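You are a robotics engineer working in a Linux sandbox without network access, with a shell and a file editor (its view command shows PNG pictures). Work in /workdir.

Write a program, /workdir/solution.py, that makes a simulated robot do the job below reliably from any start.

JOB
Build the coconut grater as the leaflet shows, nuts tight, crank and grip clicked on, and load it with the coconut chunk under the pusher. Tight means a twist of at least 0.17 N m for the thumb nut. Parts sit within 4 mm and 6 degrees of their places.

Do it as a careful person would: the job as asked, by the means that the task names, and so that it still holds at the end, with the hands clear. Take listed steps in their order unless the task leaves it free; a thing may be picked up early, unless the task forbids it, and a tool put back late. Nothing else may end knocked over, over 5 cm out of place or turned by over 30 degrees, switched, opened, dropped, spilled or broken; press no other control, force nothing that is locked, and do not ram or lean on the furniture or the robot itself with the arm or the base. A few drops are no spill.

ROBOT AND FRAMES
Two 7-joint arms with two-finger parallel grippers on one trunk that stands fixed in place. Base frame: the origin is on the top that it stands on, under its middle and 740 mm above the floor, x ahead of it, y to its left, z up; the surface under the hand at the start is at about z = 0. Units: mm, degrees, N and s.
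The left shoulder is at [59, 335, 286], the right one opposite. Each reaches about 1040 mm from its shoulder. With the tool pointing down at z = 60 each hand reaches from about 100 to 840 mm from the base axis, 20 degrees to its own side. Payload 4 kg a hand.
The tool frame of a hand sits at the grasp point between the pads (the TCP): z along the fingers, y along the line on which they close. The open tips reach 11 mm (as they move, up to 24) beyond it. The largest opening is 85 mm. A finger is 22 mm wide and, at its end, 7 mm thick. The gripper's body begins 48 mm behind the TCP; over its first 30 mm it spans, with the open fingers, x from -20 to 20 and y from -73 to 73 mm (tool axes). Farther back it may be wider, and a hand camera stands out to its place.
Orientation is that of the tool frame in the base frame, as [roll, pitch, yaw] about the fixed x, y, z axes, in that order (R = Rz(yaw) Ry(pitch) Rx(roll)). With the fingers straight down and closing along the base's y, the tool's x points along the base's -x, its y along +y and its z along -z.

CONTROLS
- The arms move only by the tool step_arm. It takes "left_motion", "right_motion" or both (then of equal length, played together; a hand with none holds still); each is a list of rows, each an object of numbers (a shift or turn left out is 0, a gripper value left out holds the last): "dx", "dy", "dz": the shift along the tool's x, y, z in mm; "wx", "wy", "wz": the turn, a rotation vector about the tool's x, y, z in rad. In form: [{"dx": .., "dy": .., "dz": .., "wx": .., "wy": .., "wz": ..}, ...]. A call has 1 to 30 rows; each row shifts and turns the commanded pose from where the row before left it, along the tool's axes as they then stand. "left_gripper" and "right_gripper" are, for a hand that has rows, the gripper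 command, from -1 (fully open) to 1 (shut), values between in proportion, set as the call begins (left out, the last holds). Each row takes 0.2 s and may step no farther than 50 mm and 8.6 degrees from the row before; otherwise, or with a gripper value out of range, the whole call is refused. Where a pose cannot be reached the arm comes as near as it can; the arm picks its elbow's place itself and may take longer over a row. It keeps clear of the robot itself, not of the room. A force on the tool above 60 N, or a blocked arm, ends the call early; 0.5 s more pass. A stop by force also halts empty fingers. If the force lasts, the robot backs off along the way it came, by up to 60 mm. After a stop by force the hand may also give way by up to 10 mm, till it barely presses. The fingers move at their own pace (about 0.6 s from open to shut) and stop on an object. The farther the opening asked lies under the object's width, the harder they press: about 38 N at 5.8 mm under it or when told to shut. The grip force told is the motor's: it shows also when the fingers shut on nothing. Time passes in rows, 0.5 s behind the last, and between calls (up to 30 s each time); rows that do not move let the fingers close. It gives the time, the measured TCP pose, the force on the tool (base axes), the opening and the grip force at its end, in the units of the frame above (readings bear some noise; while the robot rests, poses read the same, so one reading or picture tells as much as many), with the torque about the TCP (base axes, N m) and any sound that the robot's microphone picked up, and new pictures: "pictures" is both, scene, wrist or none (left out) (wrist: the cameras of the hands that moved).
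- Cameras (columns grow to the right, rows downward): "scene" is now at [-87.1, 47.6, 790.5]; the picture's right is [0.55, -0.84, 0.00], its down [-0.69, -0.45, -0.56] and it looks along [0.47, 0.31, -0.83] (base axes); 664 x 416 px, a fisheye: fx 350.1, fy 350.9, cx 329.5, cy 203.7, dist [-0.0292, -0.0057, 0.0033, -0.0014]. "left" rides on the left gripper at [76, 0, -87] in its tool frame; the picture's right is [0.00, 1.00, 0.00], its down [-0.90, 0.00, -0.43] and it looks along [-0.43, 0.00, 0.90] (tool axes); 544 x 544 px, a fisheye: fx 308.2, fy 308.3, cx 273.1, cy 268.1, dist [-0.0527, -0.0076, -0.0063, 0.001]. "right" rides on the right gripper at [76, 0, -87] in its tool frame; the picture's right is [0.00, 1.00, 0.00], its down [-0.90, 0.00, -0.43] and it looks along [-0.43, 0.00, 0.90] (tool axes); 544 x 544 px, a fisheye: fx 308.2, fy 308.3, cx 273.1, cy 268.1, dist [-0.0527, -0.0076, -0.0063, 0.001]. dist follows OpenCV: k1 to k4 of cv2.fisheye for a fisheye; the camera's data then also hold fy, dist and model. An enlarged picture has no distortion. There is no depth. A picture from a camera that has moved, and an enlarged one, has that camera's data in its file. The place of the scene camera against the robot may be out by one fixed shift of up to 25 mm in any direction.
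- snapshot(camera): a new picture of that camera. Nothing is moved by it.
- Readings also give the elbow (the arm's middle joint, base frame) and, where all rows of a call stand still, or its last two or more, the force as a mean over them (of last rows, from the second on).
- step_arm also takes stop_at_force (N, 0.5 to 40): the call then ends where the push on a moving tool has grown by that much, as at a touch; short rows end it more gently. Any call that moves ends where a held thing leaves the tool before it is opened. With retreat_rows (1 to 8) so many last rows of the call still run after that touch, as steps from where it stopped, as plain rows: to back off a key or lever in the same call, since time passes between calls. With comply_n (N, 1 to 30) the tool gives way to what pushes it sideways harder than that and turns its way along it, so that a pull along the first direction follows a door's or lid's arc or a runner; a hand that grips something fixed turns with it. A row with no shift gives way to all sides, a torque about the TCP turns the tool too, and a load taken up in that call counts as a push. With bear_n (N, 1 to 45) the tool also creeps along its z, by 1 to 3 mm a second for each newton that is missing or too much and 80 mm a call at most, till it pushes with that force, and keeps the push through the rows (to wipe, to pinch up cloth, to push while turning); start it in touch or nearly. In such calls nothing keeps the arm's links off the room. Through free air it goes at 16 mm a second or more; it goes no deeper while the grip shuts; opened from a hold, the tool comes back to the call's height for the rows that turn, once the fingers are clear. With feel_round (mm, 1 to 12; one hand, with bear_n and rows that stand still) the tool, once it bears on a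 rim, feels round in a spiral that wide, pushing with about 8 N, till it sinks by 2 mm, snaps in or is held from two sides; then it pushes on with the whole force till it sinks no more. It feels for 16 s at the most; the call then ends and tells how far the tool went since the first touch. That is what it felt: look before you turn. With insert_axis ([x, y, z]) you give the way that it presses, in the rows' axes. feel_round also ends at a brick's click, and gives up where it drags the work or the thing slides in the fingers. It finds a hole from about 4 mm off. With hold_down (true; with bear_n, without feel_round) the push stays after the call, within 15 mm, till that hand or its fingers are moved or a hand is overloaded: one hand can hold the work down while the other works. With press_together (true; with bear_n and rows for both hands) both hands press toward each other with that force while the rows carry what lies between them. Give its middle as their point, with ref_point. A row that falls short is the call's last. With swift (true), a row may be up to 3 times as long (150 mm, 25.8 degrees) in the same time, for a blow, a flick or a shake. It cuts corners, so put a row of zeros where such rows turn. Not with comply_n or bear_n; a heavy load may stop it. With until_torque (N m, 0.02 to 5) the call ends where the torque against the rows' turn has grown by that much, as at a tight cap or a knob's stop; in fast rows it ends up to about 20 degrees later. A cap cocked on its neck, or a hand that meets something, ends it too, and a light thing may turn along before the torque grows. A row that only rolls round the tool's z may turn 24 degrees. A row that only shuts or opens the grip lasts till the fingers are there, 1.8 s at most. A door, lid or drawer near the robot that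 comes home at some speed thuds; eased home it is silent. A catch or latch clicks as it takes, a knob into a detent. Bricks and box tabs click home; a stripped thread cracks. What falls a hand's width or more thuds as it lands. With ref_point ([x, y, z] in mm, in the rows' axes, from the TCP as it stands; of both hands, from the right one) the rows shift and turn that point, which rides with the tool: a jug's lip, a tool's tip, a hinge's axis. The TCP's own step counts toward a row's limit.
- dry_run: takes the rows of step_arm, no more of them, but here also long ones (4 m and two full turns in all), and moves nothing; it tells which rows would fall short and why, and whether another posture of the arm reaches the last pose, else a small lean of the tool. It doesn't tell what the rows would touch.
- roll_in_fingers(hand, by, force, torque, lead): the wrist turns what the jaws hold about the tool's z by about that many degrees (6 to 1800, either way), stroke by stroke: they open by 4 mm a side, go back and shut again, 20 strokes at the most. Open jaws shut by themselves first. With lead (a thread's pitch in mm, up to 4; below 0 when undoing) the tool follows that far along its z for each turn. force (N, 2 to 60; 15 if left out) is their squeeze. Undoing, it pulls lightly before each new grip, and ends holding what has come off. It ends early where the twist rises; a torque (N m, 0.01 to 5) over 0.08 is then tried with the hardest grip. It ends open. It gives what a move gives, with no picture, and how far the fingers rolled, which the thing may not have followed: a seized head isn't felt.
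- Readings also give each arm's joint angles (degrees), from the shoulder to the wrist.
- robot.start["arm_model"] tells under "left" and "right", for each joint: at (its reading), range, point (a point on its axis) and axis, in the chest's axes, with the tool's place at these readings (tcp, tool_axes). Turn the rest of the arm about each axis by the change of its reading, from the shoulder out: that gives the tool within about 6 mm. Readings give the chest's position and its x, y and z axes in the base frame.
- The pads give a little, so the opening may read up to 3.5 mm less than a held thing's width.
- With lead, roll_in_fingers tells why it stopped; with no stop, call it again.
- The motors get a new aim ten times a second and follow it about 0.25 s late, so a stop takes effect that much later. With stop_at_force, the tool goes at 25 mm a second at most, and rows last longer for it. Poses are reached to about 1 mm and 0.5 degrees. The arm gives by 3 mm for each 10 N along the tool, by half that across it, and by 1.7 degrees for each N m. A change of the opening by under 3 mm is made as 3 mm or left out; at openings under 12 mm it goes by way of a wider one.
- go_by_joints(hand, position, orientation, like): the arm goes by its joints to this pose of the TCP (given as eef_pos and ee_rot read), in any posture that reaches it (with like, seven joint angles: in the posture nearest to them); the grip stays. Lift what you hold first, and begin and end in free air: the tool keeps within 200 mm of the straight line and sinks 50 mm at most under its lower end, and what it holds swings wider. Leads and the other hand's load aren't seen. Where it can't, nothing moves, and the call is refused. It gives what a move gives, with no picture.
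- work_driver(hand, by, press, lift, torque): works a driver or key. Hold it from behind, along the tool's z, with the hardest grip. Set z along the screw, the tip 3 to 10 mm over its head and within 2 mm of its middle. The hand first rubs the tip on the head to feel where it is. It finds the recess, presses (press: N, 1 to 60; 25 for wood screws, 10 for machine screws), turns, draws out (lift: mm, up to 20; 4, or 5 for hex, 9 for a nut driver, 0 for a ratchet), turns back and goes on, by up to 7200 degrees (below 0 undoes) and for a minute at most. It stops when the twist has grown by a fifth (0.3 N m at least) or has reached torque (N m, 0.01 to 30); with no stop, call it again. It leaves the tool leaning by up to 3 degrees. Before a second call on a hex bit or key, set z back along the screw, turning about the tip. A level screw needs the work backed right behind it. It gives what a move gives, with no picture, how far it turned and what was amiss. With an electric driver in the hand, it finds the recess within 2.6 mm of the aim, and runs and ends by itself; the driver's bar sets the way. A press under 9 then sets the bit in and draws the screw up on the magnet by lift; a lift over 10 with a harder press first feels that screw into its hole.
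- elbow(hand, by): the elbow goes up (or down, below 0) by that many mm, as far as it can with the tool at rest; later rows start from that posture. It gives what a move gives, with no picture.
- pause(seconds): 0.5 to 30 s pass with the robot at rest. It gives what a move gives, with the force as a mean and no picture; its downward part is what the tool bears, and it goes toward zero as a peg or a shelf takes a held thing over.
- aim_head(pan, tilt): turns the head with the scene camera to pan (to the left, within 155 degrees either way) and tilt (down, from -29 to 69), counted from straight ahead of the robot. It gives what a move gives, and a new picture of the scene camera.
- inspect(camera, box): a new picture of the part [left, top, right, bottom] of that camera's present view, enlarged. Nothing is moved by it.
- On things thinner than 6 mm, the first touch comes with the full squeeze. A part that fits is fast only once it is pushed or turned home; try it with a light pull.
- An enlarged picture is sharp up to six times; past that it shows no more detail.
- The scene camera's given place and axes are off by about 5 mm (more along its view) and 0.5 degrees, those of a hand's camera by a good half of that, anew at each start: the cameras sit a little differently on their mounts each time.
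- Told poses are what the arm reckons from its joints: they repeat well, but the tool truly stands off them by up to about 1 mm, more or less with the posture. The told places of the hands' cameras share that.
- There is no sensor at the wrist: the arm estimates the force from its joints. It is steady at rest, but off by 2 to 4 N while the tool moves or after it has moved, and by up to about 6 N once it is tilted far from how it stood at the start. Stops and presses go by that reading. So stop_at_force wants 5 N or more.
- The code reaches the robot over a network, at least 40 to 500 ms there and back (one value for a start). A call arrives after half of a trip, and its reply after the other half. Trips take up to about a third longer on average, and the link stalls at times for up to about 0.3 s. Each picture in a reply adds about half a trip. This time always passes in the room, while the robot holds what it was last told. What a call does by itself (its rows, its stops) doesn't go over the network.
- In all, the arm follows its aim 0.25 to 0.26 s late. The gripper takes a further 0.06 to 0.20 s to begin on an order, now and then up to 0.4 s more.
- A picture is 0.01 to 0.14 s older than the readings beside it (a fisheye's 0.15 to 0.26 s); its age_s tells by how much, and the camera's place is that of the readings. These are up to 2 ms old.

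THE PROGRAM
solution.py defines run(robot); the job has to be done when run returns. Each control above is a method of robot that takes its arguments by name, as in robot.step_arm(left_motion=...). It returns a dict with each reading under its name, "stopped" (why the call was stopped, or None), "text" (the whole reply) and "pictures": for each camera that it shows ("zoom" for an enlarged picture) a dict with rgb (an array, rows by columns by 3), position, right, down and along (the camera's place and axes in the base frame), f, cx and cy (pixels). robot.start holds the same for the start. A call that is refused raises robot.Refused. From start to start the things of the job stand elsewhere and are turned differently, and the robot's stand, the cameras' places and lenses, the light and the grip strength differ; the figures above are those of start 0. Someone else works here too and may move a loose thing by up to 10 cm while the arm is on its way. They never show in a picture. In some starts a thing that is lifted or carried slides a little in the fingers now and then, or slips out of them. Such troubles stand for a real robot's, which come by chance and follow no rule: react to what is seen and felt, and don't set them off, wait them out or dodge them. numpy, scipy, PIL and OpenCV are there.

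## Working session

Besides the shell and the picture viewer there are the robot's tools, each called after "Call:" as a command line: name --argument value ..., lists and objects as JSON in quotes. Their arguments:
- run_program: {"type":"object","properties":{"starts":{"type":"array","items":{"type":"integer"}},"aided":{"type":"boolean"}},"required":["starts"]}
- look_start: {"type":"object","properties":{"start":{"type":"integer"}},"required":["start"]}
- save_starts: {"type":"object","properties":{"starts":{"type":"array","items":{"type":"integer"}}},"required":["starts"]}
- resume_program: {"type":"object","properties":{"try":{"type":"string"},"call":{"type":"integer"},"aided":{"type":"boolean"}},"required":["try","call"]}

Start 0 reads:
time: 0.0
left_eef_pos: [367.4, 458.0, 350.3]
left_ee_rot: [-180.0, -0.1, 180.0]
left_wrist_force: [0.0, 0.0, 0.0]
left_wrist_torque: [0.0, 0.0, 0.0]
left_grip_width: 85.1
left_grip_force: 0.0
left_joint angles: [-6.6, 2.7, 17.3, 95.8, -0.8, 81.7, -156.1]
left_elbow: [80.8, 338.0, 706.0]
right_eef_pos: [375.5, 23.7, 243.7]
right_ee_rot: [180.0, 0.0, 179.9]
right_wrist_force: [0.0, 0.0, 0.0]
right_wrist_torque: [0.0, 0.0, 0.0]
right_grip_width: 85.1
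right_grip_force: 0.1
right_joint angles: [48.8, 25.4, 1.0, 85.6, -0.5, 69.0, 132.3]
right_elbow: [183.0, -198.0, 666.2]
chest position: [-0.0, -0.1, 285.6]
chest axes: [[1.0, -0.0002, 0.0], [0.0002, 1.0, 0.0], [0.0, 0.0, 1.0]]
head pan, tilt: [33.1, 56.0]
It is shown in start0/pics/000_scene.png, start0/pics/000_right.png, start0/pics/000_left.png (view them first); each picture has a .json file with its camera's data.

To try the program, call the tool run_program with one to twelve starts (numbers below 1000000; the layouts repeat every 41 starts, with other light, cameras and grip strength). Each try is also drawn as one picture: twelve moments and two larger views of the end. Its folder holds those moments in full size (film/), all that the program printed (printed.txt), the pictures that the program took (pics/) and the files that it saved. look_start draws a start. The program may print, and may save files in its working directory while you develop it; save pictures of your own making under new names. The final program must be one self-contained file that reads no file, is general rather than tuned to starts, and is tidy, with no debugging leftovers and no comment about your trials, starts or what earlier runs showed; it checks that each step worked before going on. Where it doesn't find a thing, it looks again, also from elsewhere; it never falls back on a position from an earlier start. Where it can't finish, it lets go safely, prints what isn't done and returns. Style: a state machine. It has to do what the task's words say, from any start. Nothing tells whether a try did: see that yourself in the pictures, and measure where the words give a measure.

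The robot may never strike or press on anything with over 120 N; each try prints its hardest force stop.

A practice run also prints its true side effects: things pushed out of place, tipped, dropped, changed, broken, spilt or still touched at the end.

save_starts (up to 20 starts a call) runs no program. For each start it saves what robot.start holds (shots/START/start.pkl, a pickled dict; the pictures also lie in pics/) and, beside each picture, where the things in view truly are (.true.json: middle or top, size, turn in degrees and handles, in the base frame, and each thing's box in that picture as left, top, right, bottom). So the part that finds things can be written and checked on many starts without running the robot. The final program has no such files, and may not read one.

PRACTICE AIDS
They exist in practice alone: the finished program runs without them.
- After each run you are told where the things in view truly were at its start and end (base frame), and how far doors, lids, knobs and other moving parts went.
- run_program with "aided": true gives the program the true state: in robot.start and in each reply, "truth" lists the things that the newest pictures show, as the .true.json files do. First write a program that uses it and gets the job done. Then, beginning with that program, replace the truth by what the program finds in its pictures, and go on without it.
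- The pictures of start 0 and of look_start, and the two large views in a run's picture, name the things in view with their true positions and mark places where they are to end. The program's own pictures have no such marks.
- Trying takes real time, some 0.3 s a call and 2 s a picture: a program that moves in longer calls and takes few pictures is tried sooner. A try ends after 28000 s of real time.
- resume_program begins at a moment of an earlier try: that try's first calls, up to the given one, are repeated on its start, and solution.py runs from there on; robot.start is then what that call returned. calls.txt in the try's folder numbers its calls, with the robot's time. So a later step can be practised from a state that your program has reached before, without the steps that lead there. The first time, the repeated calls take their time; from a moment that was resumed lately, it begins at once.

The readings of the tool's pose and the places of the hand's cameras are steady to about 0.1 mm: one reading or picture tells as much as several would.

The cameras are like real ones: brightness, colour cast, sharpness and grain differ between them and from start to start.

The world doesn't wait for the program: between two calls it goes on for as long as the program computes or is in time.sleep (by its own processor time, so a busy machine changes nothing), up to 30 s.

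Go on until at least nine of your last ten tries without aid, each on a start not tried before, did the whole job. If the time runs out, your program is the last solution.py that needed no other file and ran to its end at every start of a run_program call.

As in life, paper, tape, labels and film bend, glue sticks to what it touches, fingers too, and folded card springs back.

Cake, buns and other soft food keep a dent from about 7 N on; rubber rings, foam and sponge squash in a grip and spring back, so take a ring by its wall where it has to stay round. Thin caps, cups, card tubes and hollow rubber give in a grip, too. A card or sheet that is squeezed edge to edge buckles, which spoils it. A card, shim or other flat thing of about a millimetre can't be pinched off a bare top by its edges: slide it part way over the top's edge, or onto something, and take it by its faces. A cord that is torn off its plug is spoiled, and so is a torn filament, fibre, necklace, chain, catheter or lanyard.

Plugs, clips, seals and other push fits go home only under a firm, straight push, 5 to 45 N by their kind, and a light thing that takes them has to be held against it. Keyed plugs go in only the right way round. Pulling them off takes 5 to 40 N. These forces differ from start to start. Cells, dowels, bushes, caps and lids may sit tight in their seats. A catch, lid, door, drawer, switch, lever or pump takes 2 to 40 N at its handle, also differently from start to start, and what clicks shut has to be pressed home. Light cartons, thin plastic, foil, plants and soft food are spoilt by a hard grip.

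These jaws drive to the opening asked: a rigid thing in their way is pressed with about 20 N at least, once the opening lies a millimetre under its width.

```bash
cd /workdir; ls -laR . | head -50; cat start0/pics/*.json; nproc; free -g; python3 -c "import cv2, numpy, scipy; print(cv2.__version__, numpy.__version__, scipy.__version__)"
```

```text
.:
total 16
drwxr-xr-x  4 agent agent 4096 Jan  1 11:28 .
drwxr-xr-x 22 root  root  4096 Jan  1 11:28 ..
drwxr-xr-x  2 agent agent 4096 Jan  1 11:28 pics
drwxr-xr-x  3 agent agent 4096 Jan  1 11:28 start0

./pics:
total 8
drwxr-xr-x 2 agent agent 4096 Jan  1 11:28 .
drwxr-xr-x 4 agent agent 4096 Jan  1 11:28 ..

./start0:
total 12
drwxr-xr-x 3 agent agent 4096 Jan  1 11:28 .
drwxr-xr-x 4 agent agent 4096 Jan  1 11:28 ..
drwxr-xr-x 2 agent agent 4096 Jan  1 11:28 pics

./start0/pics:
total 1244
drwxr-xr-x 2 agent agent   4096 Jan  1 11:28 .
drwxr-xr-x 3 agent agent   4096 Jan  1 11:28 ..
-rw-r--r-- 1 agent agent    267 Jan  1  1970 000_left.json
-rw-r--r-- 1 agent agent 391852 Jan  1  1970 000_left.png
-rw-r--r-- 1 agent agent    264 Jan  1  1970 000_right.json
-rw-r--r-- 1 agent agent 475003 Jan  1  1970 000_right.png
-rw-r--r-- 1 agent agent    271 Jan  1  1970 000_scene.json
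-rw-r--r-- 1 agent agent 381891 Jan  1  1970 000_scene.png
{"position": [291.5, 458.3, 437.1], "right": [-0.0006, 1.0, 0.0007], "down": [0.9037, 0.0003, 0.428], "along": [0.428, 0.0008, -0.9037], "f": 308.2, "cx": 273.1, "cy": 268.1, "fy": 308.3, "dist": [-0.0527, -0.0076, -0.0063, 0.001], "model": "fisheye", "age_s": 0.187}{"position": [299.2, 23.3, 330.6], "right": [0.0009, 1.0, 0.0005], "down": [0.9028, -0.0009, 0.43], "along": [0.43, 0.0001, -0.9028], "f": 308.2, "cx": 273.1, "cy": 268.1, "fy": 308.3, "dist": [-0.0527, -0.0076, -0.0063, 0.001], "model": "fisheye", "age_s": 0.223}{"position": [-87.1, 47.6, 790.5], "right": [0.5461, -0.8377, 0.0], "down": [-0.6945, -0.4527, -0.5592], "along": [0.4685, 0.3054, -0.829], "f": 350.1, "cx": 329.5, "cy": 203.7, "fy": 350.9, "dist": [-0.0292, -0.0057, 0.0033, -0.0014], "model": "fisheye", "age_s": 0.211}2
               total        used        free      shared  buff/cache   available
Mem:               3           0           3           0           0           3
Swap:              0           0           0
4.12.0 2.3.5 1.16.1
```

View /workdir/start0/pics/000_scene.png

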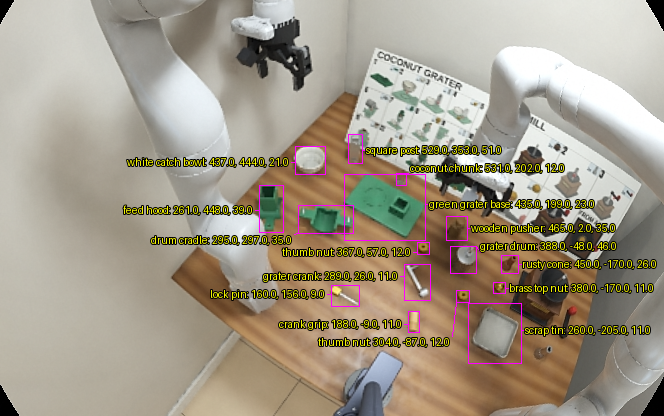

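View /workdir/start0/pics/000_right.png

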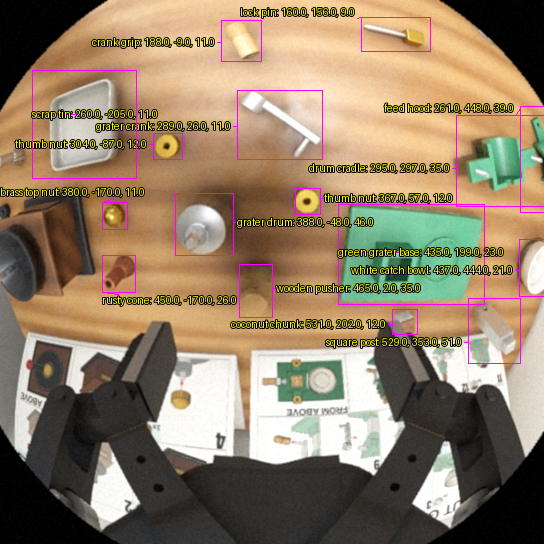

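View /workdir/start0/pics/000_left.png

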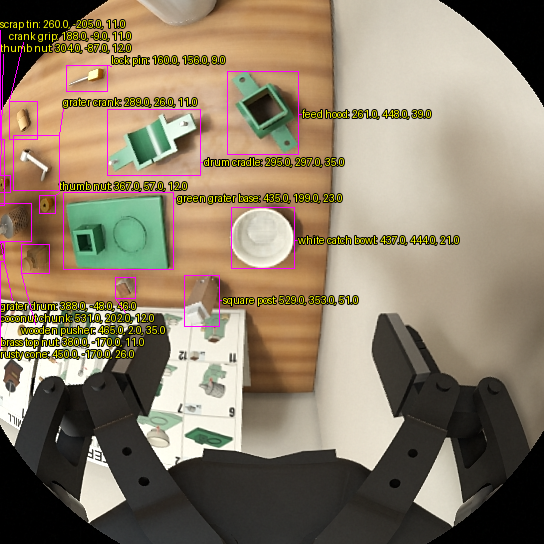

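Call:
save_starts --starts '[0,1,2,3,4,5,6,7,8,9,10,11]'

```text
shots/0: start.pkl, pics/000_scene.true.json, pics/000_right.true.json, pics/000_left.true.json
shots/1: start.pkl, pics/000_scene.true.json, pics/000_right.true.json, pics/000_left.true.json
shots/2: start.pkl, pics/000_scene.true.json, pics/000_right.true.json, pics/000_left.true.json
shots/3: start.pkl, pics/000_scene.true.json, pics/000_right.true.json, pics/000_left.true.json
shots/4: start.pkl, pics/000_scene.true.json, pics/000_right.true.json, pics/000_left.true.json
shots/5: start.pkl, pics/000_scene.true.json, pics/000_right.true.json, pics/000_left.true.json
shots/6: start.pkl, pics/000_scene.true.json, pics/000_right.true.json, pics/000_left.true.json
shots/7: start.pkl, pics/000_scene.true.json, pics/000_right.true.json, pics/000_left.true.json
shots/8: start.pkl, pics/000_scene.true.json, pics/000_right.true.json, pics/000_left.true.json
shots/9: start.pkl, pics/000_scene.true.json, pics/000_right.true.json, pics/000_left.true.json
shots/10: start.pkl, pics/000_scene.true.json, pics/000_right.true.json, pics/000_left.true.json
shots/11: start.pkl, pics/000_scene.true.json, pics/000_right.true.json, pics/000_left.true.json
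```

```bash
cd /workdir; cat > solution.py <<'EOF'
import numpy as np
from PIL import Image
def run(robot):
    print(robot.start.keys())
    print({k:v for k,v in robot.start.items() if k not in ('pictures',)})
    print([m for m in dir(robot) if not m.startswith('_')])
    r = robot.inspect(camera='scene', box=[345,40,505,190])
    print(r['text'])
    z=r['pictures']['zoom']; print({k:v for k,v in z.items() if k!='rgb'}, z['rgb'].shape)
EOF
```

```text
(no output)
```

Call:
run_program --starts '[0]' --aided true

```text
start 0: the program ran to its end; ended at 0 s after 1 calls; force stops 0; side effects: none; picture: runs/002_start0/film.png
truly, at the start (base frame, mm): green grater base middle [435.0, 199.0, 23.0], turned -91.0 degrees; white catch bowl middle [437.0, 444.0, 21.0], turned -155.0 degrees; square post middle [529.0, 353.0, 51.0], turned 112.0 degrees; lock pin middle [160.0, 156.0, 9.0], turned 180.0 degrees; drum cradle middle [295.0, 297.0, 35.0], turned 20.0 degrees; grater drum middle [388.0, -48.0, 46.0], turned 17.0 degrees; feed hood middle [261.0, 448.0, 39.0], turned 123.0 degrees; coconut chunk middle [531.0, 202.0, 12.0], turned -72.0 degrees; wooden pusher middle [465.0, 2.0, 35.0], turned 171.0 degrees; thumb nut middle [304.0, -87.0, 12.0], turned -47.0 degrees; thumb nut middle [367.0, 57.0, 12.0], turned -145.0 degrees; grater crank middle [289.0, 26.0, 11.0], turned 54.0 degrees; crank grip middle [188.0, -9.0, 11.0], turned 24.0 degrees; brass top nut middle [380.0, -170.0, 11.0], turned -90.0 degrees; rusty cone middle [450.0, -170.0, 26.0], turned -90.0 degrees; scrap tin middle [260.0, -205.0, 11.0], turned -90.0 degrees
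truly, at the end (base frame, mm): green grater base middle [435.0, 199.0, 23.0], turned -91.0 degrees; white catch bowl middle [437.0, 444.0, 21.0], turned -155.0 degrees; square post middle [529.0, 353.0, 51.0], turned 112.0 degrees; lock pin middle [160.0, 156.0, 9.0], turned 180.0 degrees; drum cradle middle [295.0, 297.0, 35.0], turned 20.0 degrees; grater drum middle [388.0, -48.0, 46.0], turned 17.0 degrees; feed hood middle [261.0, 448.0, 39.0], turned 123.0 degrees; coconut chunk middle [531.0, 202.0, 12.0], turned -72.0 degrees; wooden pusher middle [465.0, 2.0, 35.0], turned 171.0 degrees; thumb nut middle [304.0, -87.0, 12.0], turned -47.0 degrees; thumb nut middle [367.0, 57.0, 12.0], turned -145.0 degrees; grater crank middle [289.0, 26.0, 11.0], turned 54.0 degrees; crank grip middle [188.0, -9.0, 11.0], turned 24.0 degrees; brass top nut middle [380.0, -170.0, 11.0], turned -90.0 degrees; rusty cone middle [450.0, -170.0, 26.0], turned -90.0 degrees; scrap tin middle [260.0, -205.0, 11.0], turned -90.0 degrees
foot_top_z': [0.0, 24.0]}, {'name': 'grater crank', 'centre': [289.0, 26.0, 11.0], 'size': [90.0, 24.0, 32.0], 'yaw': 54.0, 'tilt': 88, 'foot_top_z': [-4.0, 25.0]}, {'name': 'crank grip', 'centre': [188.0, -9.0, 11.0], 'size': [24.0, 24.0, 45.0], 'yaw': 24.0, 'tilt': 88, 'foot_top_z': [-1.0, 24.0]}, {'name': 'brass top nut', 'centre': [380.0, -170.0, 11.0], 'size': [27.0, 26.0, 21.0], 'yaw': -90.0, 'tilt': 0, 'foot_top_z': [0.0, 21.0]}, {'name': 'rusty cone', 'centre': [450.0, -170.0, 26.0], 'size': [32.0, 30.0, 52.0], 'yaw': -90.0, 'tilt': 0, 'foot_top_z': [0.0, 52.0]}, {'name': 'scrap tin', 'centre': [260.0, -205.0, 11.0], 'size': [100.0, 100.0, 22.0], 'yaw': -90.0, 'tilt': 0, 'foot_top_z': [0.0, 22.0]}], 'arm_model': {'left': {'at': [-6.57, 2.74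, 17.28, 95.84, -0.78, 81.67, -156.1], 'range': [[-175.0, 175.0], [-126.0, 126.0], [-175.0, 175.0], [2.0, 145.0], [-175.0, 175.0], [-117.0, 117.0], [-175.0, 175.0]], 'point': [[60.0, 330.0, -128.3], [59.4, 335.3, 0.0], [68.6, 342.8, 210.2], [81.2, 338.1, 420.2], [272.2, 416.0, 389.5], [368.0, 458.4, 373.9], [367.7, 458.2, 206.4]], 'axis': [[0.0, 0.0, -1.0], [-0.1144, 0.9934, 0.0], [0.0475, 0.0055, 0.9989], [-0.404, 0.9147, 0.0142], [0.904, 0.4015, -0.1471], [-0.4059, 0.9139, 0.0008], [-0.0024, -0.0002, -1.0]], 'slides': [False, False, False, False, False, False, False], 'tcp': [367.3, 458.1, 64.4], 'tool_axes': [[-1.0, -0.0007, 0.0024], [-0.0007, 1.0, -0.0002], [-0.0024, -0.0002, -1.0]]}, 'right': {'at': [48.79, 25.4, 1.03, 85.59, -0.48, 69.05, 132.27], 'range': [[-175.0, 175.0], [-126.0, 126.0], [-175.0, 175.0], [2.0, 145.0], [-175.0, 175.0], [-117.0, 117.0], [-175.0, 175.0]], 'point': [[60.0, -330.0, -128.3], [64.0, -333.5, 0.0], [128.3, -269.9, 190.1], [183.0, -197.7, 380.1], [309.3, -49.5, 305.4], [375.7, 23.7, 267.4], [375.5, 23.8, 100.0]], 'axis': [[0.0, 0.0, 1.0], [-0.7523, 0.6589, 0.0], [-0.2826, -0.3226, -0.9034], [-0.7415, 0.6709, -0.0077], [-0.6285, -0.6905, 0.3582], [-0.7395, 0.6732, 0.0002], [0.0006, 0.0003, 1.0]], 'slides': [False, False, False, False, False, False, False], 'tcp': [375.4, 23.8, -42.1], 'tool_axes': [[-1.0, 0.0008, 0.0006], [0.0008, 1.0, -0.0003], [-0.0006, -0.0003, -1.0]]}}}
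['Refused', 'start']
3.35 times; it has an f, cx and cy of its own
{'position': array([-87.1,  47.5, 790.5]), 'right': array([ 0.5462, -0.8376,  0.    ]), 'down': array([-0.6944, -0.4528, -0.5592]), 'along': array([ 0.4684,  0.3055, -0.829 ]), 'f': 1172.1, 'cx': -52.0, 'cy': 687.6, 'age_s': 0.215} (664, 664, 3)
```

```bash
cd /workdir; ls -R runs/002_start0; head -c 5000 runs/002_start0/printed.txt; echo; cat shots/0/pics/000_scene.true.json
```

```text
runs/002_start0:
calls.txt
film
film.png
pics
printed.txt
solution.py

runs/002_start0/film:
00_0s.png
01_0s.png
02_0s.png
03_0s.png
04_0s.png
05_0s.png
06_0s.png
07_0s.png
08_0s.png
09_0s.png
10_0s.png
11_0s.png

runs/002_start0/pics:
000_left.json
000_left.png
000_right.json
000_right.png
000_scene.json
000_scene.png
001_zoom.json
001_zoom.png
dict_keys(['stopped', 'text', 'time', 'left_eef_pos', 'left_ee_rot', 'left_wrist_force', 'left_wrist_torque', 'left_grip_width', 'left_grip_force', 'left_joint angles', 'left_elbow', 'right_eef_pos', 'right_ee_rot', 'right_wrist_force', 'right_wrist_torque', 'right_grip_width', 'right_grip_force', 'right_joint angles', 'right_elbow', 'chest position', 'chest axes', 'head pan, tilt', 'truth', 'pictures', 'arm_model'])
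{'stopped': None, 'text': 'time: 0.0\nleft_eef_pos: [367.4, 458.0, 350.3]\nleft_ee_rot: [-180.0, -0.1, 180.0]\nleft_wrist_force: [0.0, 0.0, 0.0]\nleft_wrist_torque: [0.0, 0.0, 0.0]\nleft_grip_width: 85.1\nleft_grip_force: 0.0\nleft_joint angles: [-6.6, 2.7, 17.3, 95.8, -0.8, 81.7, -156.1]\nleft_elbow: [80.8, 338.0, 706.0]\nright_eef_pos: [375.5, 23.7, 243.7]\nright_ee_rot: [180.0, 0.0, 179.9]\nright_wrist_force: [0.0, 0.0, 0.0]\nright_wrist_torque: [0.0, 0.0, 0.0]\nright_grip_width: 85.1\nright_grip_force: 0.1\nright_joint angles: [48.8, 25.4, 1.0, 85.6, -0.5, 69.0, 132.3]\nright_elbow: [183.0, -198.0, 666.2]\nchest position: [-0.0, -0.1, 285.6]\nchest axes: [[1.0, -0.0002, 0.0], [0.0002, 1.0, 0.0], [0.0, 0.0, 1.0]]\nhead pan, tilt: [33.1, 56.0]', 'time': 0.0, 'left_eef_pos': [367.4, 458.0, 350.3], 'left_ee_rot': [-180.0, -0.1, 180.0], 'left_wrist_force': [0.0, 0.0, 0.0], 'left_wrist_torque': [0.0, 0.0, 0.0], 'left_grip_width': 85.1, 'left_grip_force': 0.0, 'left_joint angles': [-6.6, 2.7, 17.3, 95.8, -0.8, 81.7, -156.1], 'left_elbow': [80.8, 338.0, 706.0], 'right_eef_pos': [375.5, 23.7, 243.7], 'right_ee_rot': [180.0, 0.0, 179.9], 'right_wrist_force': [0.0, 0.0, 0.0], 'right_wrist_torque': [0.0, 0.0, 0.0], 'right_grip_width': 85.1, 'right_grip_force': 0.1, 'right_joint angles': [48.8, 25.4, 1.0, 85.6, -0.5, 69.0, 132.3], 'right_elbow': [183.0, -198.0, 666.2], 'chest position': [-0.0, -0.1, 285.6], 'chest axes': [[1.0, -0.0002, 0.0], [0.0002, 1.0, 0.0], [0.0, 0.0, 1.0]], 'head pan, tilt': [33.1, 56.0], 'truth': [{'name': 'green grater base', 'centre': [435.0, 199.0, 23.0], 'size': [190.0, 120.0, 46.0], 'yaw': -91.0, 'tilt': 0, 'foot_top_z': [0.0, 46.0]}, {'name': 'white catch bowl', 'centre': [437.0, 444.0, 21.0], 'size': [86.0, 86.0, 43.0], 'yaw': -155.0, 'tilt': 0, 'foot_top_z':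 [0.0, 43.0]}, {'name': 'square post', 'centre': [529.0, 353.0, 51.0], 'size': [28.0, 28.0, 101.0], 'yaw': 112.0, 'tilt': 0, 'foot_top_z': [0.0, 101.0]}, {'name': 'lock pin', 'centre': [160.0, 156.0, 9.0], 'size': [18.0, 71.0, 18.0], 'yaw': 180.0, 'tilt': 0, 'foot_top_z': [0.0, 18.0]}, {'name': 'drum cradle', 'centre': [295.0, 297.0, 35.0], 'size': [56.0, 132.0, 70.0], 'yaw': 20.0, 'tilt': 0, 'foot_top_z': [0.0, 70.0]}, {'name': 'grater drum', 'centre': [388.0, -48.0, 46.0], 'size': [50.0, 50.0, 92.0], 'yaw': 17.0, 'tilt': 0, 'foot_top_z': [0.0, 93.0]}, {'name': 'feed hood', 'centre': [261.0, 448.0, 39.0], 'size': [56.0, 132.0, 78.0], 'yaw': 123.0, 'tilt': 0, 'foot_top_z': [0.0, 78.0]}, {'name': 'coconut chunk', 'centre': [531.0, 202.0, 12.0], 'size': [24.0, 24.0, 24.0], 'yaw': -72.0, 'tilt': 0, 'foot_top_z': [0.0, 24.0]}, {'name': 'wooden pusher', 'centre': [465.0, 2.0, 35.0], 'size': [32.0, 32.0, 69.0], 'yaw': 171.0, 'tilt': 0, 'foot_top_z': [0.0, 69.0]}, {'name': 'thumb nut', 'centre': [304.0, -87.0, 12.0], 'size': [25.0, 24.0, 24.0], 'yaw': -47.0, 'tilt': 0, 'foot_top_z': [0.0, 24.0]}, {'name': 'thumb nut', 'centre': [367.0, 57.0, 12.0], 'size': [25.0, 24.0, 24.0], 'yaw': -145.0, 'tilt': 0, 'foot_top_z': [0.0, 24.0]}, {'name': 'grater crank', 'centre': [289.0, 26.0, 11.0], 'size': [90.0, 24.0, 32.0], 'yaw': 54.0, 'tilt': 88, 'foot_top_z': [-4.0, 25.0]}, {'name': 'crank grip', 'centre': [188.0, -9.0, 11.0], 'size': [24.0, 24.0, 45.0], 'yaw': 24.0, 'tilt': 88, 'foot_top_z': [-1.0, 24.0]}, {'name': 'brass top nut', 'centre': [380.0, -170.0, 11.0], 'size': [27.0, 26.0, 21.0], 'yaw': -90.0, 'tilt': 0, 'foot_top_z': [0.0, 21.0]}, {'name': 'rusty cone', 'centre': [450.0, -170.0, 26.0], 'size': [32.0, 30.0, 52.0], 'yaw': -90.0, 'tilt': 0, 'foot_top_z': [0.0, 52.0]}, {'name':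 'scrap tin', 'centre': [260.0, -205.0, 11.0], 'size': [100.0, 100.0, 22.0], 'yaw': -90.0, 'tilt': 0, 'foot_top_z': [0.0, 22.0]}], 'arm_model': {'left': {'at': [-6.57, 2.74, 17.28, 95.84, -0.78, 81.67, -156.1], 'range': [[-175.0, 175.0], [-126.0, 126.0], [-175.0, 175.0], [2.0, 145.0], [-175.0, 175.0], [-117.0, 117.0], [-175.0, 175.0]], 'point': [[60.0, 330.0, -128.3], [59.4, 335.3, 0.0], [68.6, 342.8, 210.2], [81.2, 338.1, 420.2], [272.2, 416.0, 389.5], [368.0, 458.4, 373.9], [367.7, 458.2, 206.4]], 'axis': [[0.0, 0.0, -1.0], [-0.1144, 0.9934, 0.0], [0.0475, 0.0055, 0.9989], [-0.404, 0.9147, 0.0142], [0.904, 0.4015, -0.1471], [-0.4059, 0.9139, 0.0008], [-0.0024, -0.0002, -1.0]], 'slides': [False, False, False, False, False, False, False], 'tcp': [367.3, 458.1, 64.4], 'tool_axes': [[-1.0, -0.0007, 0.0024], [-0.0007, 1.0, -0.0002], [-0.0024, -0.0002, -1.0]]}, 'right': {'at': [48.79, 25.4, 1.03, 85.59, -0.48, 69.05, 132.27], 'range': [[-175.0, 175.0], [-12
{"time_s": 0.0, "things": [{"name": "green grater base", "centre": [435.0, 199.0, 23.0], "size": [190.0, 120.0, 46.0], "yaw": -91.0, "tilt": 0, "foot_top_z": [0.0, 46.0], "box": [344, 174, 425, 240]}, {"name": "white catch bowl", "centre": [437.0, 444.0, 21.0], "size": [86.0, 86.0, 43.0], "yaw": -155.0, "tilt": 0, "foot_top_z": [0.0, 43.0], "box": [295, 146, 325, 174]}, {"name": "square post", "centre": [529.0, 353.0, 51.0], "size": [28.0, 28.0, 101.0], "yaw": 112.0, "tilt": 0, "foot_top_z": [0.0, 101.0], "box": [348, 134, 362, 163]}, {"name": "lock pin", "centre": [160.0, 156.0, 9.0], "size": [18.0, 71.0, 18.0], "yaw": 180.0, "tilt": 0, "foot_top_z": [0.0, 18.0], "box": [331, 285, 359, 306]}, {"name": "drum cradle", "centre": [295.0, 297.0, 35.0], "size": [56.0, 132.0, 70.0], "yaw": 20.0, "tilt": 0, "foot_top_z": [0.0, 70.0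], "box": [298, 205, 353, 233]}, {"name": "grater drum", "centre": [388.0, -48.0, 46.0], "size": [50.0, 50.0, 92.0], "yaw": 17.0, "tilt": 0, "foot_top_z": [0.0, 93.0], "box": [450, 246, 476, 273]}, {"name": "feed hood", "centre": [261.0, 448.0, 39.0], "size": [56.0, 132.0, 78.0], "yaw": 123.0, "tilt": 0, "foot_top_z": [0.0, 78.0], "box": [259, 185, 283, 232]}, {"name": "coconut chunk", "centre": [531.0, 202.0, 12.0], "size": [24.0, 24.0, 24.0], "yaw": -72.0, "tilt": 0, "foot_top_z": [0.0, 24.0], "box": [396, 173, 406, 185]}, {"name": "wooden pusher", "centre": [465.0, 2.0, 35.0], "size": [32.0, 32.0, 69.0], "yaw": 171.0, "tilt": 0, "foot_top_z": [0.0, 69.0], "box": [446, 216, 467, 240]}, {"name": "thumb nut", "centre": [304.0, -87.0, 12.0], "size": [25.0, 24.0, 24.0], "yaw": -47.0, "tilt": 0, "foot_top_z": [0.0, 24.0], "box": [456, 290, 469, 302]}, {"name": "thumb nut", "centre": [367.0, 57.0, 12.0], "size": [25.0, 24.0, 24.0], "yaw": -145.0, "tilt": 0, "foot_top_z": [0.0, 24.0], "box": [417, 242, 429, 254]}, {"name": "grater crank", "centre": [289.0, 26.0, 11.0], "size": [90.0, 24.0, 32.0], "yaw": 54.0, "tilt": 88, "foot_top_z": [-4.0, 25.0], "box": [404, 264, 430, 300]}, {"name": "crank grip", "centre": [188.0, -9.0, 11.0], "size": [24.0, 24.0, 45.0], "yaw": 24.0, "tilt": 88, "foot_top_z": [-1.0, 24.0], "box": [408, 311, 419, 332]}, {"name": "brass top nut", "centre": [380.0, -170.0, 11.0], "size": [27.0, 26.0, 21.0], "yaw": -90.0, "tilt": 0, "foot_top_z": [0.0, 21.0], "box": [493, 282, 505, 293]}, {"name": "rusty cone", "centre": [450.0, -170.0, 26.0], "size": [32.0, 30.0, 52.0], "yaw": -90.0, "tilt": 0, "foot_top_z": [0.0, 52.0], "box": [501, 255, 518, 273]}, {"name": "scrap tin", "centre": [260.0, -205.0, 11.0], "size": [100.0, 100.0, 22.0], "yaw": -90.0, "tilt": 0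, "foot_top_z": [0.0, 22.0], "box": [468, 303, 521, 363]}]}
```

View /workdir/runs/002_start0/film.png

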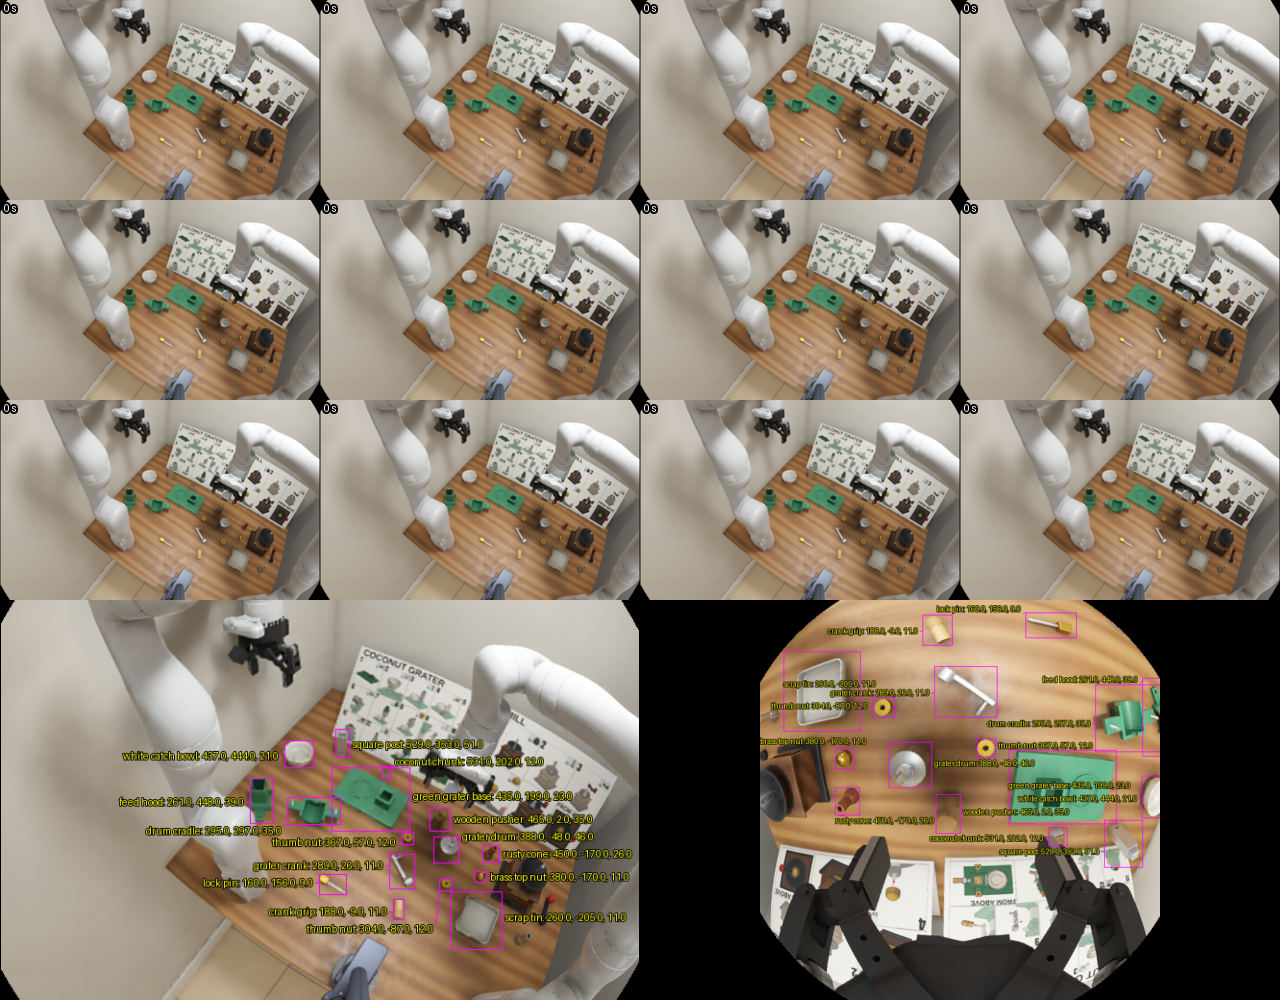

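```bash
cd /workdir; cat > solution.py <<'EOF'
import numpy as np
from PIL import Image
def run(robot):
    r=robot.step_arm(right_motion=[{"dy":-40,"dz":-15,"dx":10}]*8, pictures='scene')
    print(r['text'])
    r=robot.aim_head(pan=14,tilt=42)
    print(r['text'])
    r = robot.inspect(camera='scene', box=[230,100,430,300])
    for box in ([250,130,360,240],[310,130,420,240],[250,180,360,290],[310,180,420,290]):
        r = robot.inspect(camera='scene', box=box)
EOF
```

```text
(no output)
```

Call:
run_program --starts '[0]'

```text
start 0: the program ran to its end; ended at 5 s after 7 calls; force stops 0; side effects: none; picture: runs/003_start0/film.png
truly, at the start (base frame, mm): green grater base middle [435.0, 199.0, 23.0], turned -91.0 degrees; white catch bowl middle [437.0, 444.0, 21.0], turned -155.0 degrees; square post middle [529.0, 353.0, 51.0], turned 112.0 degrees; lock pin middle [160.0, 156.0, 9.0], turned 180.0 degrees; drum cradle middle [295.0, 297.0, 35.0], turned 20.0 degrees; grater drum middle [388.0, -48.0, 46.0], turned 17.0 degrees; feed hood middle [261.0, 448.0, 39.0], turned 123.0 degrees; coconut chunk middle [531.0, 202.0, 12.0], turned -72.0 degrees; wooden pusher middle [465.0, 2.0, 35.0], turned 171.0 degrees; thumb nut middle [304.0, -87.0, 12.0], turned -47.0 degrees; thumb nut middle [367.0, 57.0, 12.0], turned -145.0 degrees; grater crank middle [289.0, 26.0, 11.0], turned 54.0 degrees; crank grip middle [188.0, -9.0, 11.0], turned 24.0 degrees; brass top nut middle [380.0, -170.0, 11.0], turned -90.0 degrees; rusty cone middle [450.0, -170.0, 26.0], turned -90.0 degrees; scrap tin middle [260.0, -205.0, 11.0], turned -90.0 degrees
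truly, at the end (base frame, mm): green grater base middle [435.0, 199.0, 23.0], turned -91.0 degrees; white catch bowl middle [437.0, 444.0, 21.0], turned -155.0 degrees; square post middle [529.0, 353.0, 51.0], turned 112.0 degrees; lock pin middle [160.0, 156.0, 9.0], turned 180.0 degrees; drum cradle middle [295.0, 297.0, 35.0], turned 20.0 degrees; grater drum middle [388.0, -48.0, 46.0], turned 17.0 degrees; feed hood middle [261.0, 448.0, 39.0], turned 123.0 degrees; coconut chunk middle [531.0, 202.0, 12.0], turned -72.0 degrees; wooden pusher middle [465.0, 2.0, 35.0], turned 171.0 degrees; thumb nut middle [304.0, -87.0, 12.0], turned -47.0 degrees; thumb nut middle [367.0, 57.0, 12.0], turned -145.0 degrees; grater crank middle [289.0, 26.0, 11.0], turned 54.0 degrees; crank grip middle [188.0, -9.0, 11.0], turned 24.0 degrees; pimento mill middle [400.0, -280.0, 81.0], turned -90.0 degrees; new cone middle [270.0, -350.0, 26.0], turned -90.0 degrees; scrap tin middle [260.0, -205.0, 11.0], turned -90.0 degrees
time: 2.9
left_eef_pos: [367.4, 458.0, 350.3]
left_ee_rot: [-180.0, -0.1, 180.0]
left_wrist_force: [-0.5, 0.4, -0.1]
left_wrist_torque: [-0.06, -0.05, -0.02]
left_grip_width: 85.1
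left_grip_force: 0.1
left_joint angles: [-6.6, 2.7, 17.3, 95.8, -0.8, 81.7, -156.1]
left_elbow: [80.8, 338.0, 706.0]
right_eef_pos: [295.7, -295.4, 363.8]
right_ee_rot: [180.0, -0.1, -180.0]
right_wrist_force: [-0.4, -1.2, -0.4]
right_wrist_torque: [0.2, -0.06, -0.09]
right_grip_width: 85.1
right_grip_force: 0.1
right_joint angles: [28.9, -11.2, 16.3, 105.5, 3.1, 85.3, 166.7]
right_elbow: [-6.9, -373.9, 699.0]
right joints allow a turn about the tool's z of: [360.0, -10.0]
chest position: [-0.0, -0.1, 285.6]
chest axes: [[1.0, 0.0, 0.0], [0.0, 1.0, 0.0], [0.0, 0.0, 1.0]]
head pan, tilt: [33.1, 56.0]
time: 4.3
left_eef_pos: [367.4, 458.0, 350.2]
left_ee_rot: [-180.0, -0.1, 180.0]
left_wrist_force: [-0.5, 0.5, 0.0]
left_wrist_torque: [-0.08, -0.05, -0.02]
left_grip_width: 85.1
left_grip_force: 0.2
left_joint angles: [-6.6, 2.7, 17.3, 95.8, -0.8, 81.7, -156.1]
left_elbow: [80.8, 338.0, 706.0]
right_eef_pos: [295.7, -295.4, 363.8]
right_ee_rot: [180.0, 0.0, -180.0]
right_wrist_force: [-0.4, -1.2, -0.4]
right_wrist_torque: [0.2, -0.06, -0.09]
right_grip_width: 85.1
right_grip_force: 0.1
right_joint angles: [28.9, -11.2, 16.3, 105.5, 3.1, 85.3, 166.7]
right_elbow: [-8.1, -374.0, 698.9]
chest position: [-0.0, -0.1, 285.6]
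chest axes: [[1.0, 0.0, 0.0], [0.0, 1.0, 0.0], [0.0, 0.0, 1.0]]
head pan, tilt: [13.9, 42.1]
```

```bash
cd /workdir; ls runs/003_start0/pics; cat runs/003_start0/calls.txt
```

```text
000_left.json
000_left.png
000_right.json
000_right.png
000_scene.json
000_scene.png
001_scene.json
001_scene.png
002_scene.json
002_scene.png
003_zoom.json
003_zoom.png
004_zoom.json
004_zoom.png
005_zoom.json
005_zoom.png
006_zoom.json
006_zoom.png
007_zoom.json
007_zoom.png
1 2.9 s step_arm
2 4.3 s aim_head
3 4.5 s inspect
4 4.6 s inspect
5 4.8 s inspect
6 4.9 s inspect
7 5.1 s inspect
```

View /workdir/runs/003_start0/pics/003_zoom.png

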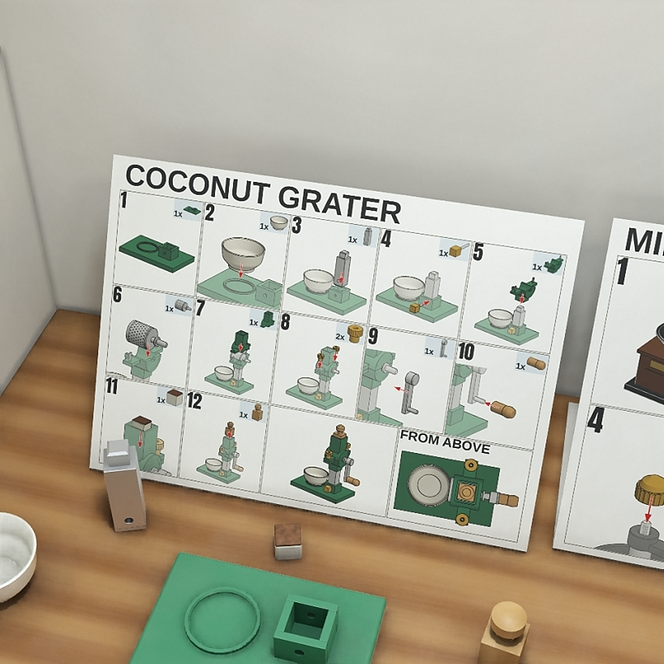

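```bash
mkdir -p /workdir/dev; cd /workdir; cat > dev/base.py <<'EOF'
import numpy as np, cv2, math
from PIL import Image
from scipy.spatial.transform import Rotation as Rot

def R_of(rpy): return Rot.from_euler('xyz', rpy, degrees=True).as_matrix()
def rpy_of(R): return Rot.from_matrix(R).as_euler('xyz', degrees=True)
def Rz(a): return Rot.from_euler('z', a, degrees=True).as_matrix()
def Ry(a): return Rot.from_euler('y', a, degrees=True).as_matrix()
def Rx(a): return Rot.from_euler('x', a, degrees=True).as_matrix()
DOWN = np.diag([-1.,1.,-1.])
def down(yaw=0): return Rz(yaw)@DOWN

class Bot:
    def __init__(s, robot):
        s.r=robot; s.last=robot.start
    def pose(s,h):
        return np.array(s.last[h+'_eef_pos'],float), R_of(s.last[h+'_ee_rot'])
    def rows(s,p0,R0,p1,R1,step=45,ang=8,n=None):
        rv=Rot.from_matrix(R0.T@R1).as_rotvec()
        if n is None: n=max(1,int(np.ceil(max(np.linalg.norm(p1-p0)/step,np.degrees(np.linalg.norm(rv))/ang))))
        out=[]; R=R0
        for i in range(n):
            d=R.T@(p1-p0)/n; w=rv/n
            out.append(dict(dx=float(d[0]),dy=float(d[1]),dz=float(d[2]),wx=float(w[0]),wy=float(w[1]),wz=float(w[2])))
            R=R@Rot.from_rotvec(w).as_matrix()
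        return out
    def move(s,h,p=None,R=None,grip=None,step=45,ang=8,**kw):
        p0,R0=s.pose(h)
        p=p0 if p is None else np.array(p,float); R=R0 if R is None else R
        rows=s.rows(p0,R0,p,R,step,ang)
        if grip is not None: kw[h+'_gripper']=grip
        while rows:
            k=dict(kw)
            if len(rows)>30: k.pop('pictures',None)
            s.last=s.r.step_arm(**{h+'_motion':rows[:30]},**k); rows=rows[30:]
            if s.last['stopped']: print('STOP',s.last['stopped']); break
        return s.last
    def campose(s,h,cam_pos,target,up=(0,0,1)):
        """tool pose for hand camera at cam_pos looking at target"""
        a=np.array(target,float)-cam_pos; a/=np.linalg.norm(a)
        u=np.array(up,float); d=-(u-a*(u@a)); d/=np.linalg.norm(d); r=np.cross(d,a)
        Cw=np.stack([r,d,a],1)
        Ct=np.array([[0,1,0],[-0.9028,0,-0.43],[-0.43,0,0.9028]]).T
        R=Cw@Ct.T
        R=Rot.from_matrix(R).as_matrix()
        return np.array(cam_pos,float)-R@np.array([76,0,-87.]),R
def project(c,P):
    P=np.atleast_2d(np.array(P,float))-np.array(c['position'])
    x=P@np.array(c['right']); y=P@np.array(c['down']); z=P@np.array(c['along'])
    if c.get('model')=='fisheye':
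        r=np.hypot(x,y); t=np.arctan2(r,z); k=c['dist']
        td=t*(1+k[0]*t**2+k[1]*t**4+k[2]*t**6+k[3]*t**8); s=td/np.maximum(r,1e-9)
        return np.stack([c['f']*x*s+c['cx'],c['fy']*y*s+c['cy']],1)
    return np.stack([c['f']*x/z+c['cx'],c['f']*y/z+c['cy']],1)
def rays(c,uv):
    uv=np.atleast_2d(np.array(uv,float))
    x=(uv[:,0]-c['cx'])/c['f']; y=(uv[:,1]-c['cy'])/c.get('fy',c['f'])
    if c.get('model')=='fisheye':
        td=np.hypot(x,y); t=td.copy(); k=c['dist']
        for _ in range(8):
            t=t-(t*(1+k[0]*t**2+k[1]*t**4+k[2]*t**6+k[3]*t**8)-td)/(1+3*k[0]*t**2+5*k[1]*t**4+7*k[2]*t**6+9*k[3]*t**8)
        s=np.sin(t)/np.maximum(td,1e-9); v=np.stack([x*s,y*s,np.cos(t)],1)
    else:
        v=np.stack([x,y,np.ones_like(x)],1); v/=np.linalg.norm(v,axis=1)[:,None]
    return v@np.array([c['right'],c['down'],c['along']])
def on_plane(c,uv,z):
    v=rays(c,uv); p=np.array(c['position']); return p+v*((z-p[2])/v[:,2])[:,None]
EOF
cat > dev/t1.py <<'EOF'
def run(robot):
    b=Bot(robot)
    r=robot.step_arm(right_motion=[{"dy":-40,"dz":-15,"dx":10}]*8)
    b.last=r
    b.move('left',[367,250,350])
    p,R=b.campose('left',np.array([470,215,370.]),[690,215,120],up=(0,0,-1))
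    print(p,rpy_of(R))
    r=b.move('left',p,R,pictures='wrist'); print(r['text'])
    for i in range(3):
        for j in range(4):
            x=100+j*85; y=160+i*70
            robot.inspect(camera='left',box=[x,y,x+100,y+100])
EOF
cat dev/base.py dev/t1.py > solution.py
```

```text
(no output)
```

Call:
run_program --starts '[0]'

```text
start 0: the program ran to its end; ended at 12 s after 15 calls; force stops 0; side effects: none; picture: runs/004_start0/film.png
truly, at the start (base frame, mm): green grater base middle [435.0, 199.0, 23.0], turned -91.0 degrees; white catch bowl middle [437.0, 444.0, 21.0], turned -155.0 degrees; square post middle [529.0, 353.0, 51.0], turned 112.0 degrees; lock pin middle [160.0, 156.0, 9.0], turned 180.0 degrees; drum cradle middle [295.0, 297.0, 35.0], turned 20.0 degrees; grater drum middle [388.0, -48.0, 46.0], turned 17.0 degrees; feed hood middle [261.0, 448.0, 39.0], turned 123.0 degrees; coconut chunk middle [531.0, 202.0, 12.0], turned -72.0 degrees; wooden pusher middle [465.0, 2.0, 35.0], turned 171.0 degrees; thumb nut middle [304.0, -87.0, 12.0], turned -47.0 degrees; thumb nut middle [367.0, 57.0, 12.0], turned -145.0 degrees; grater crank middle [289.0, 26.0, 11.0], turned 54.0 degrees; crank grip middle [188.0, -9.0, 11.0], turned 24.0 degrees; brass top nut middle [380.0, -170.0, 11.0], turned -90.0 degrees; rusty cone middle [450.0, -170.0, 26.0], turned -90.0 degrees; scrap tin middle [260.0, -205.0, 11.0], turned -90.0 degrees
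truly, at the end (base frame, mm): green grater base middle [435.0, 199.0, 23.0], turned -91.0 degrees; white catch bowl middle [437.0, 444.0, 21.0], turned -155.0 degrees; square post middle [529.0, 353.0, 51.0], turned 112.0 degrees; lock pin middle [160.0, 156.0, 9.0], turned 180.0 degrees; drum cradle middle [295.0, 297.0, 35.0], turned 20.0 degrees; grater drum middle [388.0, -48.0, 46.0], turned 17.0 degrees; feed hood middle [261.0, 448.0, 39.0], turned 123.0 degrees; coconut chunk middle [531.0, 202.0, 12.0], turned -72.0 degrees; wooden pusher middle [465.0, 2.0, 35.0], turned 171.0 degrees; thumb nut middle [304.0, -87.0, 12.0], turned -47.0 degrees; thumb nut middle [367.0, 57.0, 12.0], turned -145.0 degrees; grater crank middle [289.0, 26.0, 11.0], turned 54.0 degrees; crank grip middle [188.0, -9.0, 11.0], turned 24.0 degrees; coconut grater leaflet middle [673.0, 203.0, 133.0], turned -90.0 degrees; pimento mill middle [400.0, -280.0, 81.0], turned -90.0 degrees; new cone middle [270.0, -350.0, 26.0], turned -90.0 degrees
[566.90430375 215.         307.11474009] [180.          15.87950535 180.        ]
time: 10.5
left_eef_pos: [565.2, 214.5, 308.0]
left_ee_rot: [-179.7, 15.7, -179.7]
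left_wrist_force: [0.7, 2.2, -0.7]
left_wrist_torque: [-0.4, 0.09, -0.19]
left_grip_width: 85.1
left_grip_force: 0.1
left_joint angles: [63.4, 43.3, 93.7, 87.9, -50.8, 80.3, -152.1]
left_elbow: [202.0, 73.0, 587.9]
right_eef_pos: [296.1, -295.3, 364.3]
right_ee_rot: [180.0, -0.1, -180.0]
right_wrist_force: [0.3, -0.9, -0.7]
right_wrist_torque: [0.17, 0.03, -0.07]
right_grip_width: 85.1
right_grip_force: 0.1
right_joint angles: [28.8, -11.2, 16.2, 105.4, 3.1, 85.4, 166.8]
right_elbow: [-7.0, -373.2, 699.1]
left joints allow a turn about the tool's z of: [360.0, -30.0]
chest position: [-0.0, -0.1, 285.6]
chest axes: [[1.0, 0.0, 0.0], [0.0, 1.0, 0.0], [0.0, 0.0, 1.0]]
head pan, tilt: [33.1, 56.0]
```

```bash
cd /workdir; ls runs/004_start0/pics; python3 -c "
from PIL import Image
import glob
fs=sorted(glob.glob('runs/004_start0/pics/*zoom.png'))
ims=[Image.open(f).rotate(180) for f in fs][::-1]
w,h=ims[0].size; print(w,h)
for r in range(3):
    M=Image.new('RGB',(w*4,h))
    for i in range(4): M.paste(ims[r*4+i],(i*w,0))
    M.save(f'pics/leaf{r}.png')
"
```

```text
000_left.json
000_left.png
000_right.json
000_right.png
000_scene.json
000_scene.png
004_left.json
004_left.png
005_zoom.json
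005_zoom.png
006_zoom.json
006_zoom.png
007_zoom.json
007_zoom.png
008_zoom.json
008_zoom.png
009_zoom.json
009_zoom.png
010_zoom.json
010_zoom.png
011_zoom.json
011_zoom.png
012_zoom.json
012_zoom.png
013_zoom.json
013_zoom.png
014_zoom.json
014_zoom.png
015_zoom.json
015_zoom.png
016_zoom.json
016_zoom.png
544 544
```

View /workdir/runs/004_start0/pics/003_left.png

```text
The path /workdir/runs/004_start0/pics/003_left.png does not exist. Please provide a valid path.
```

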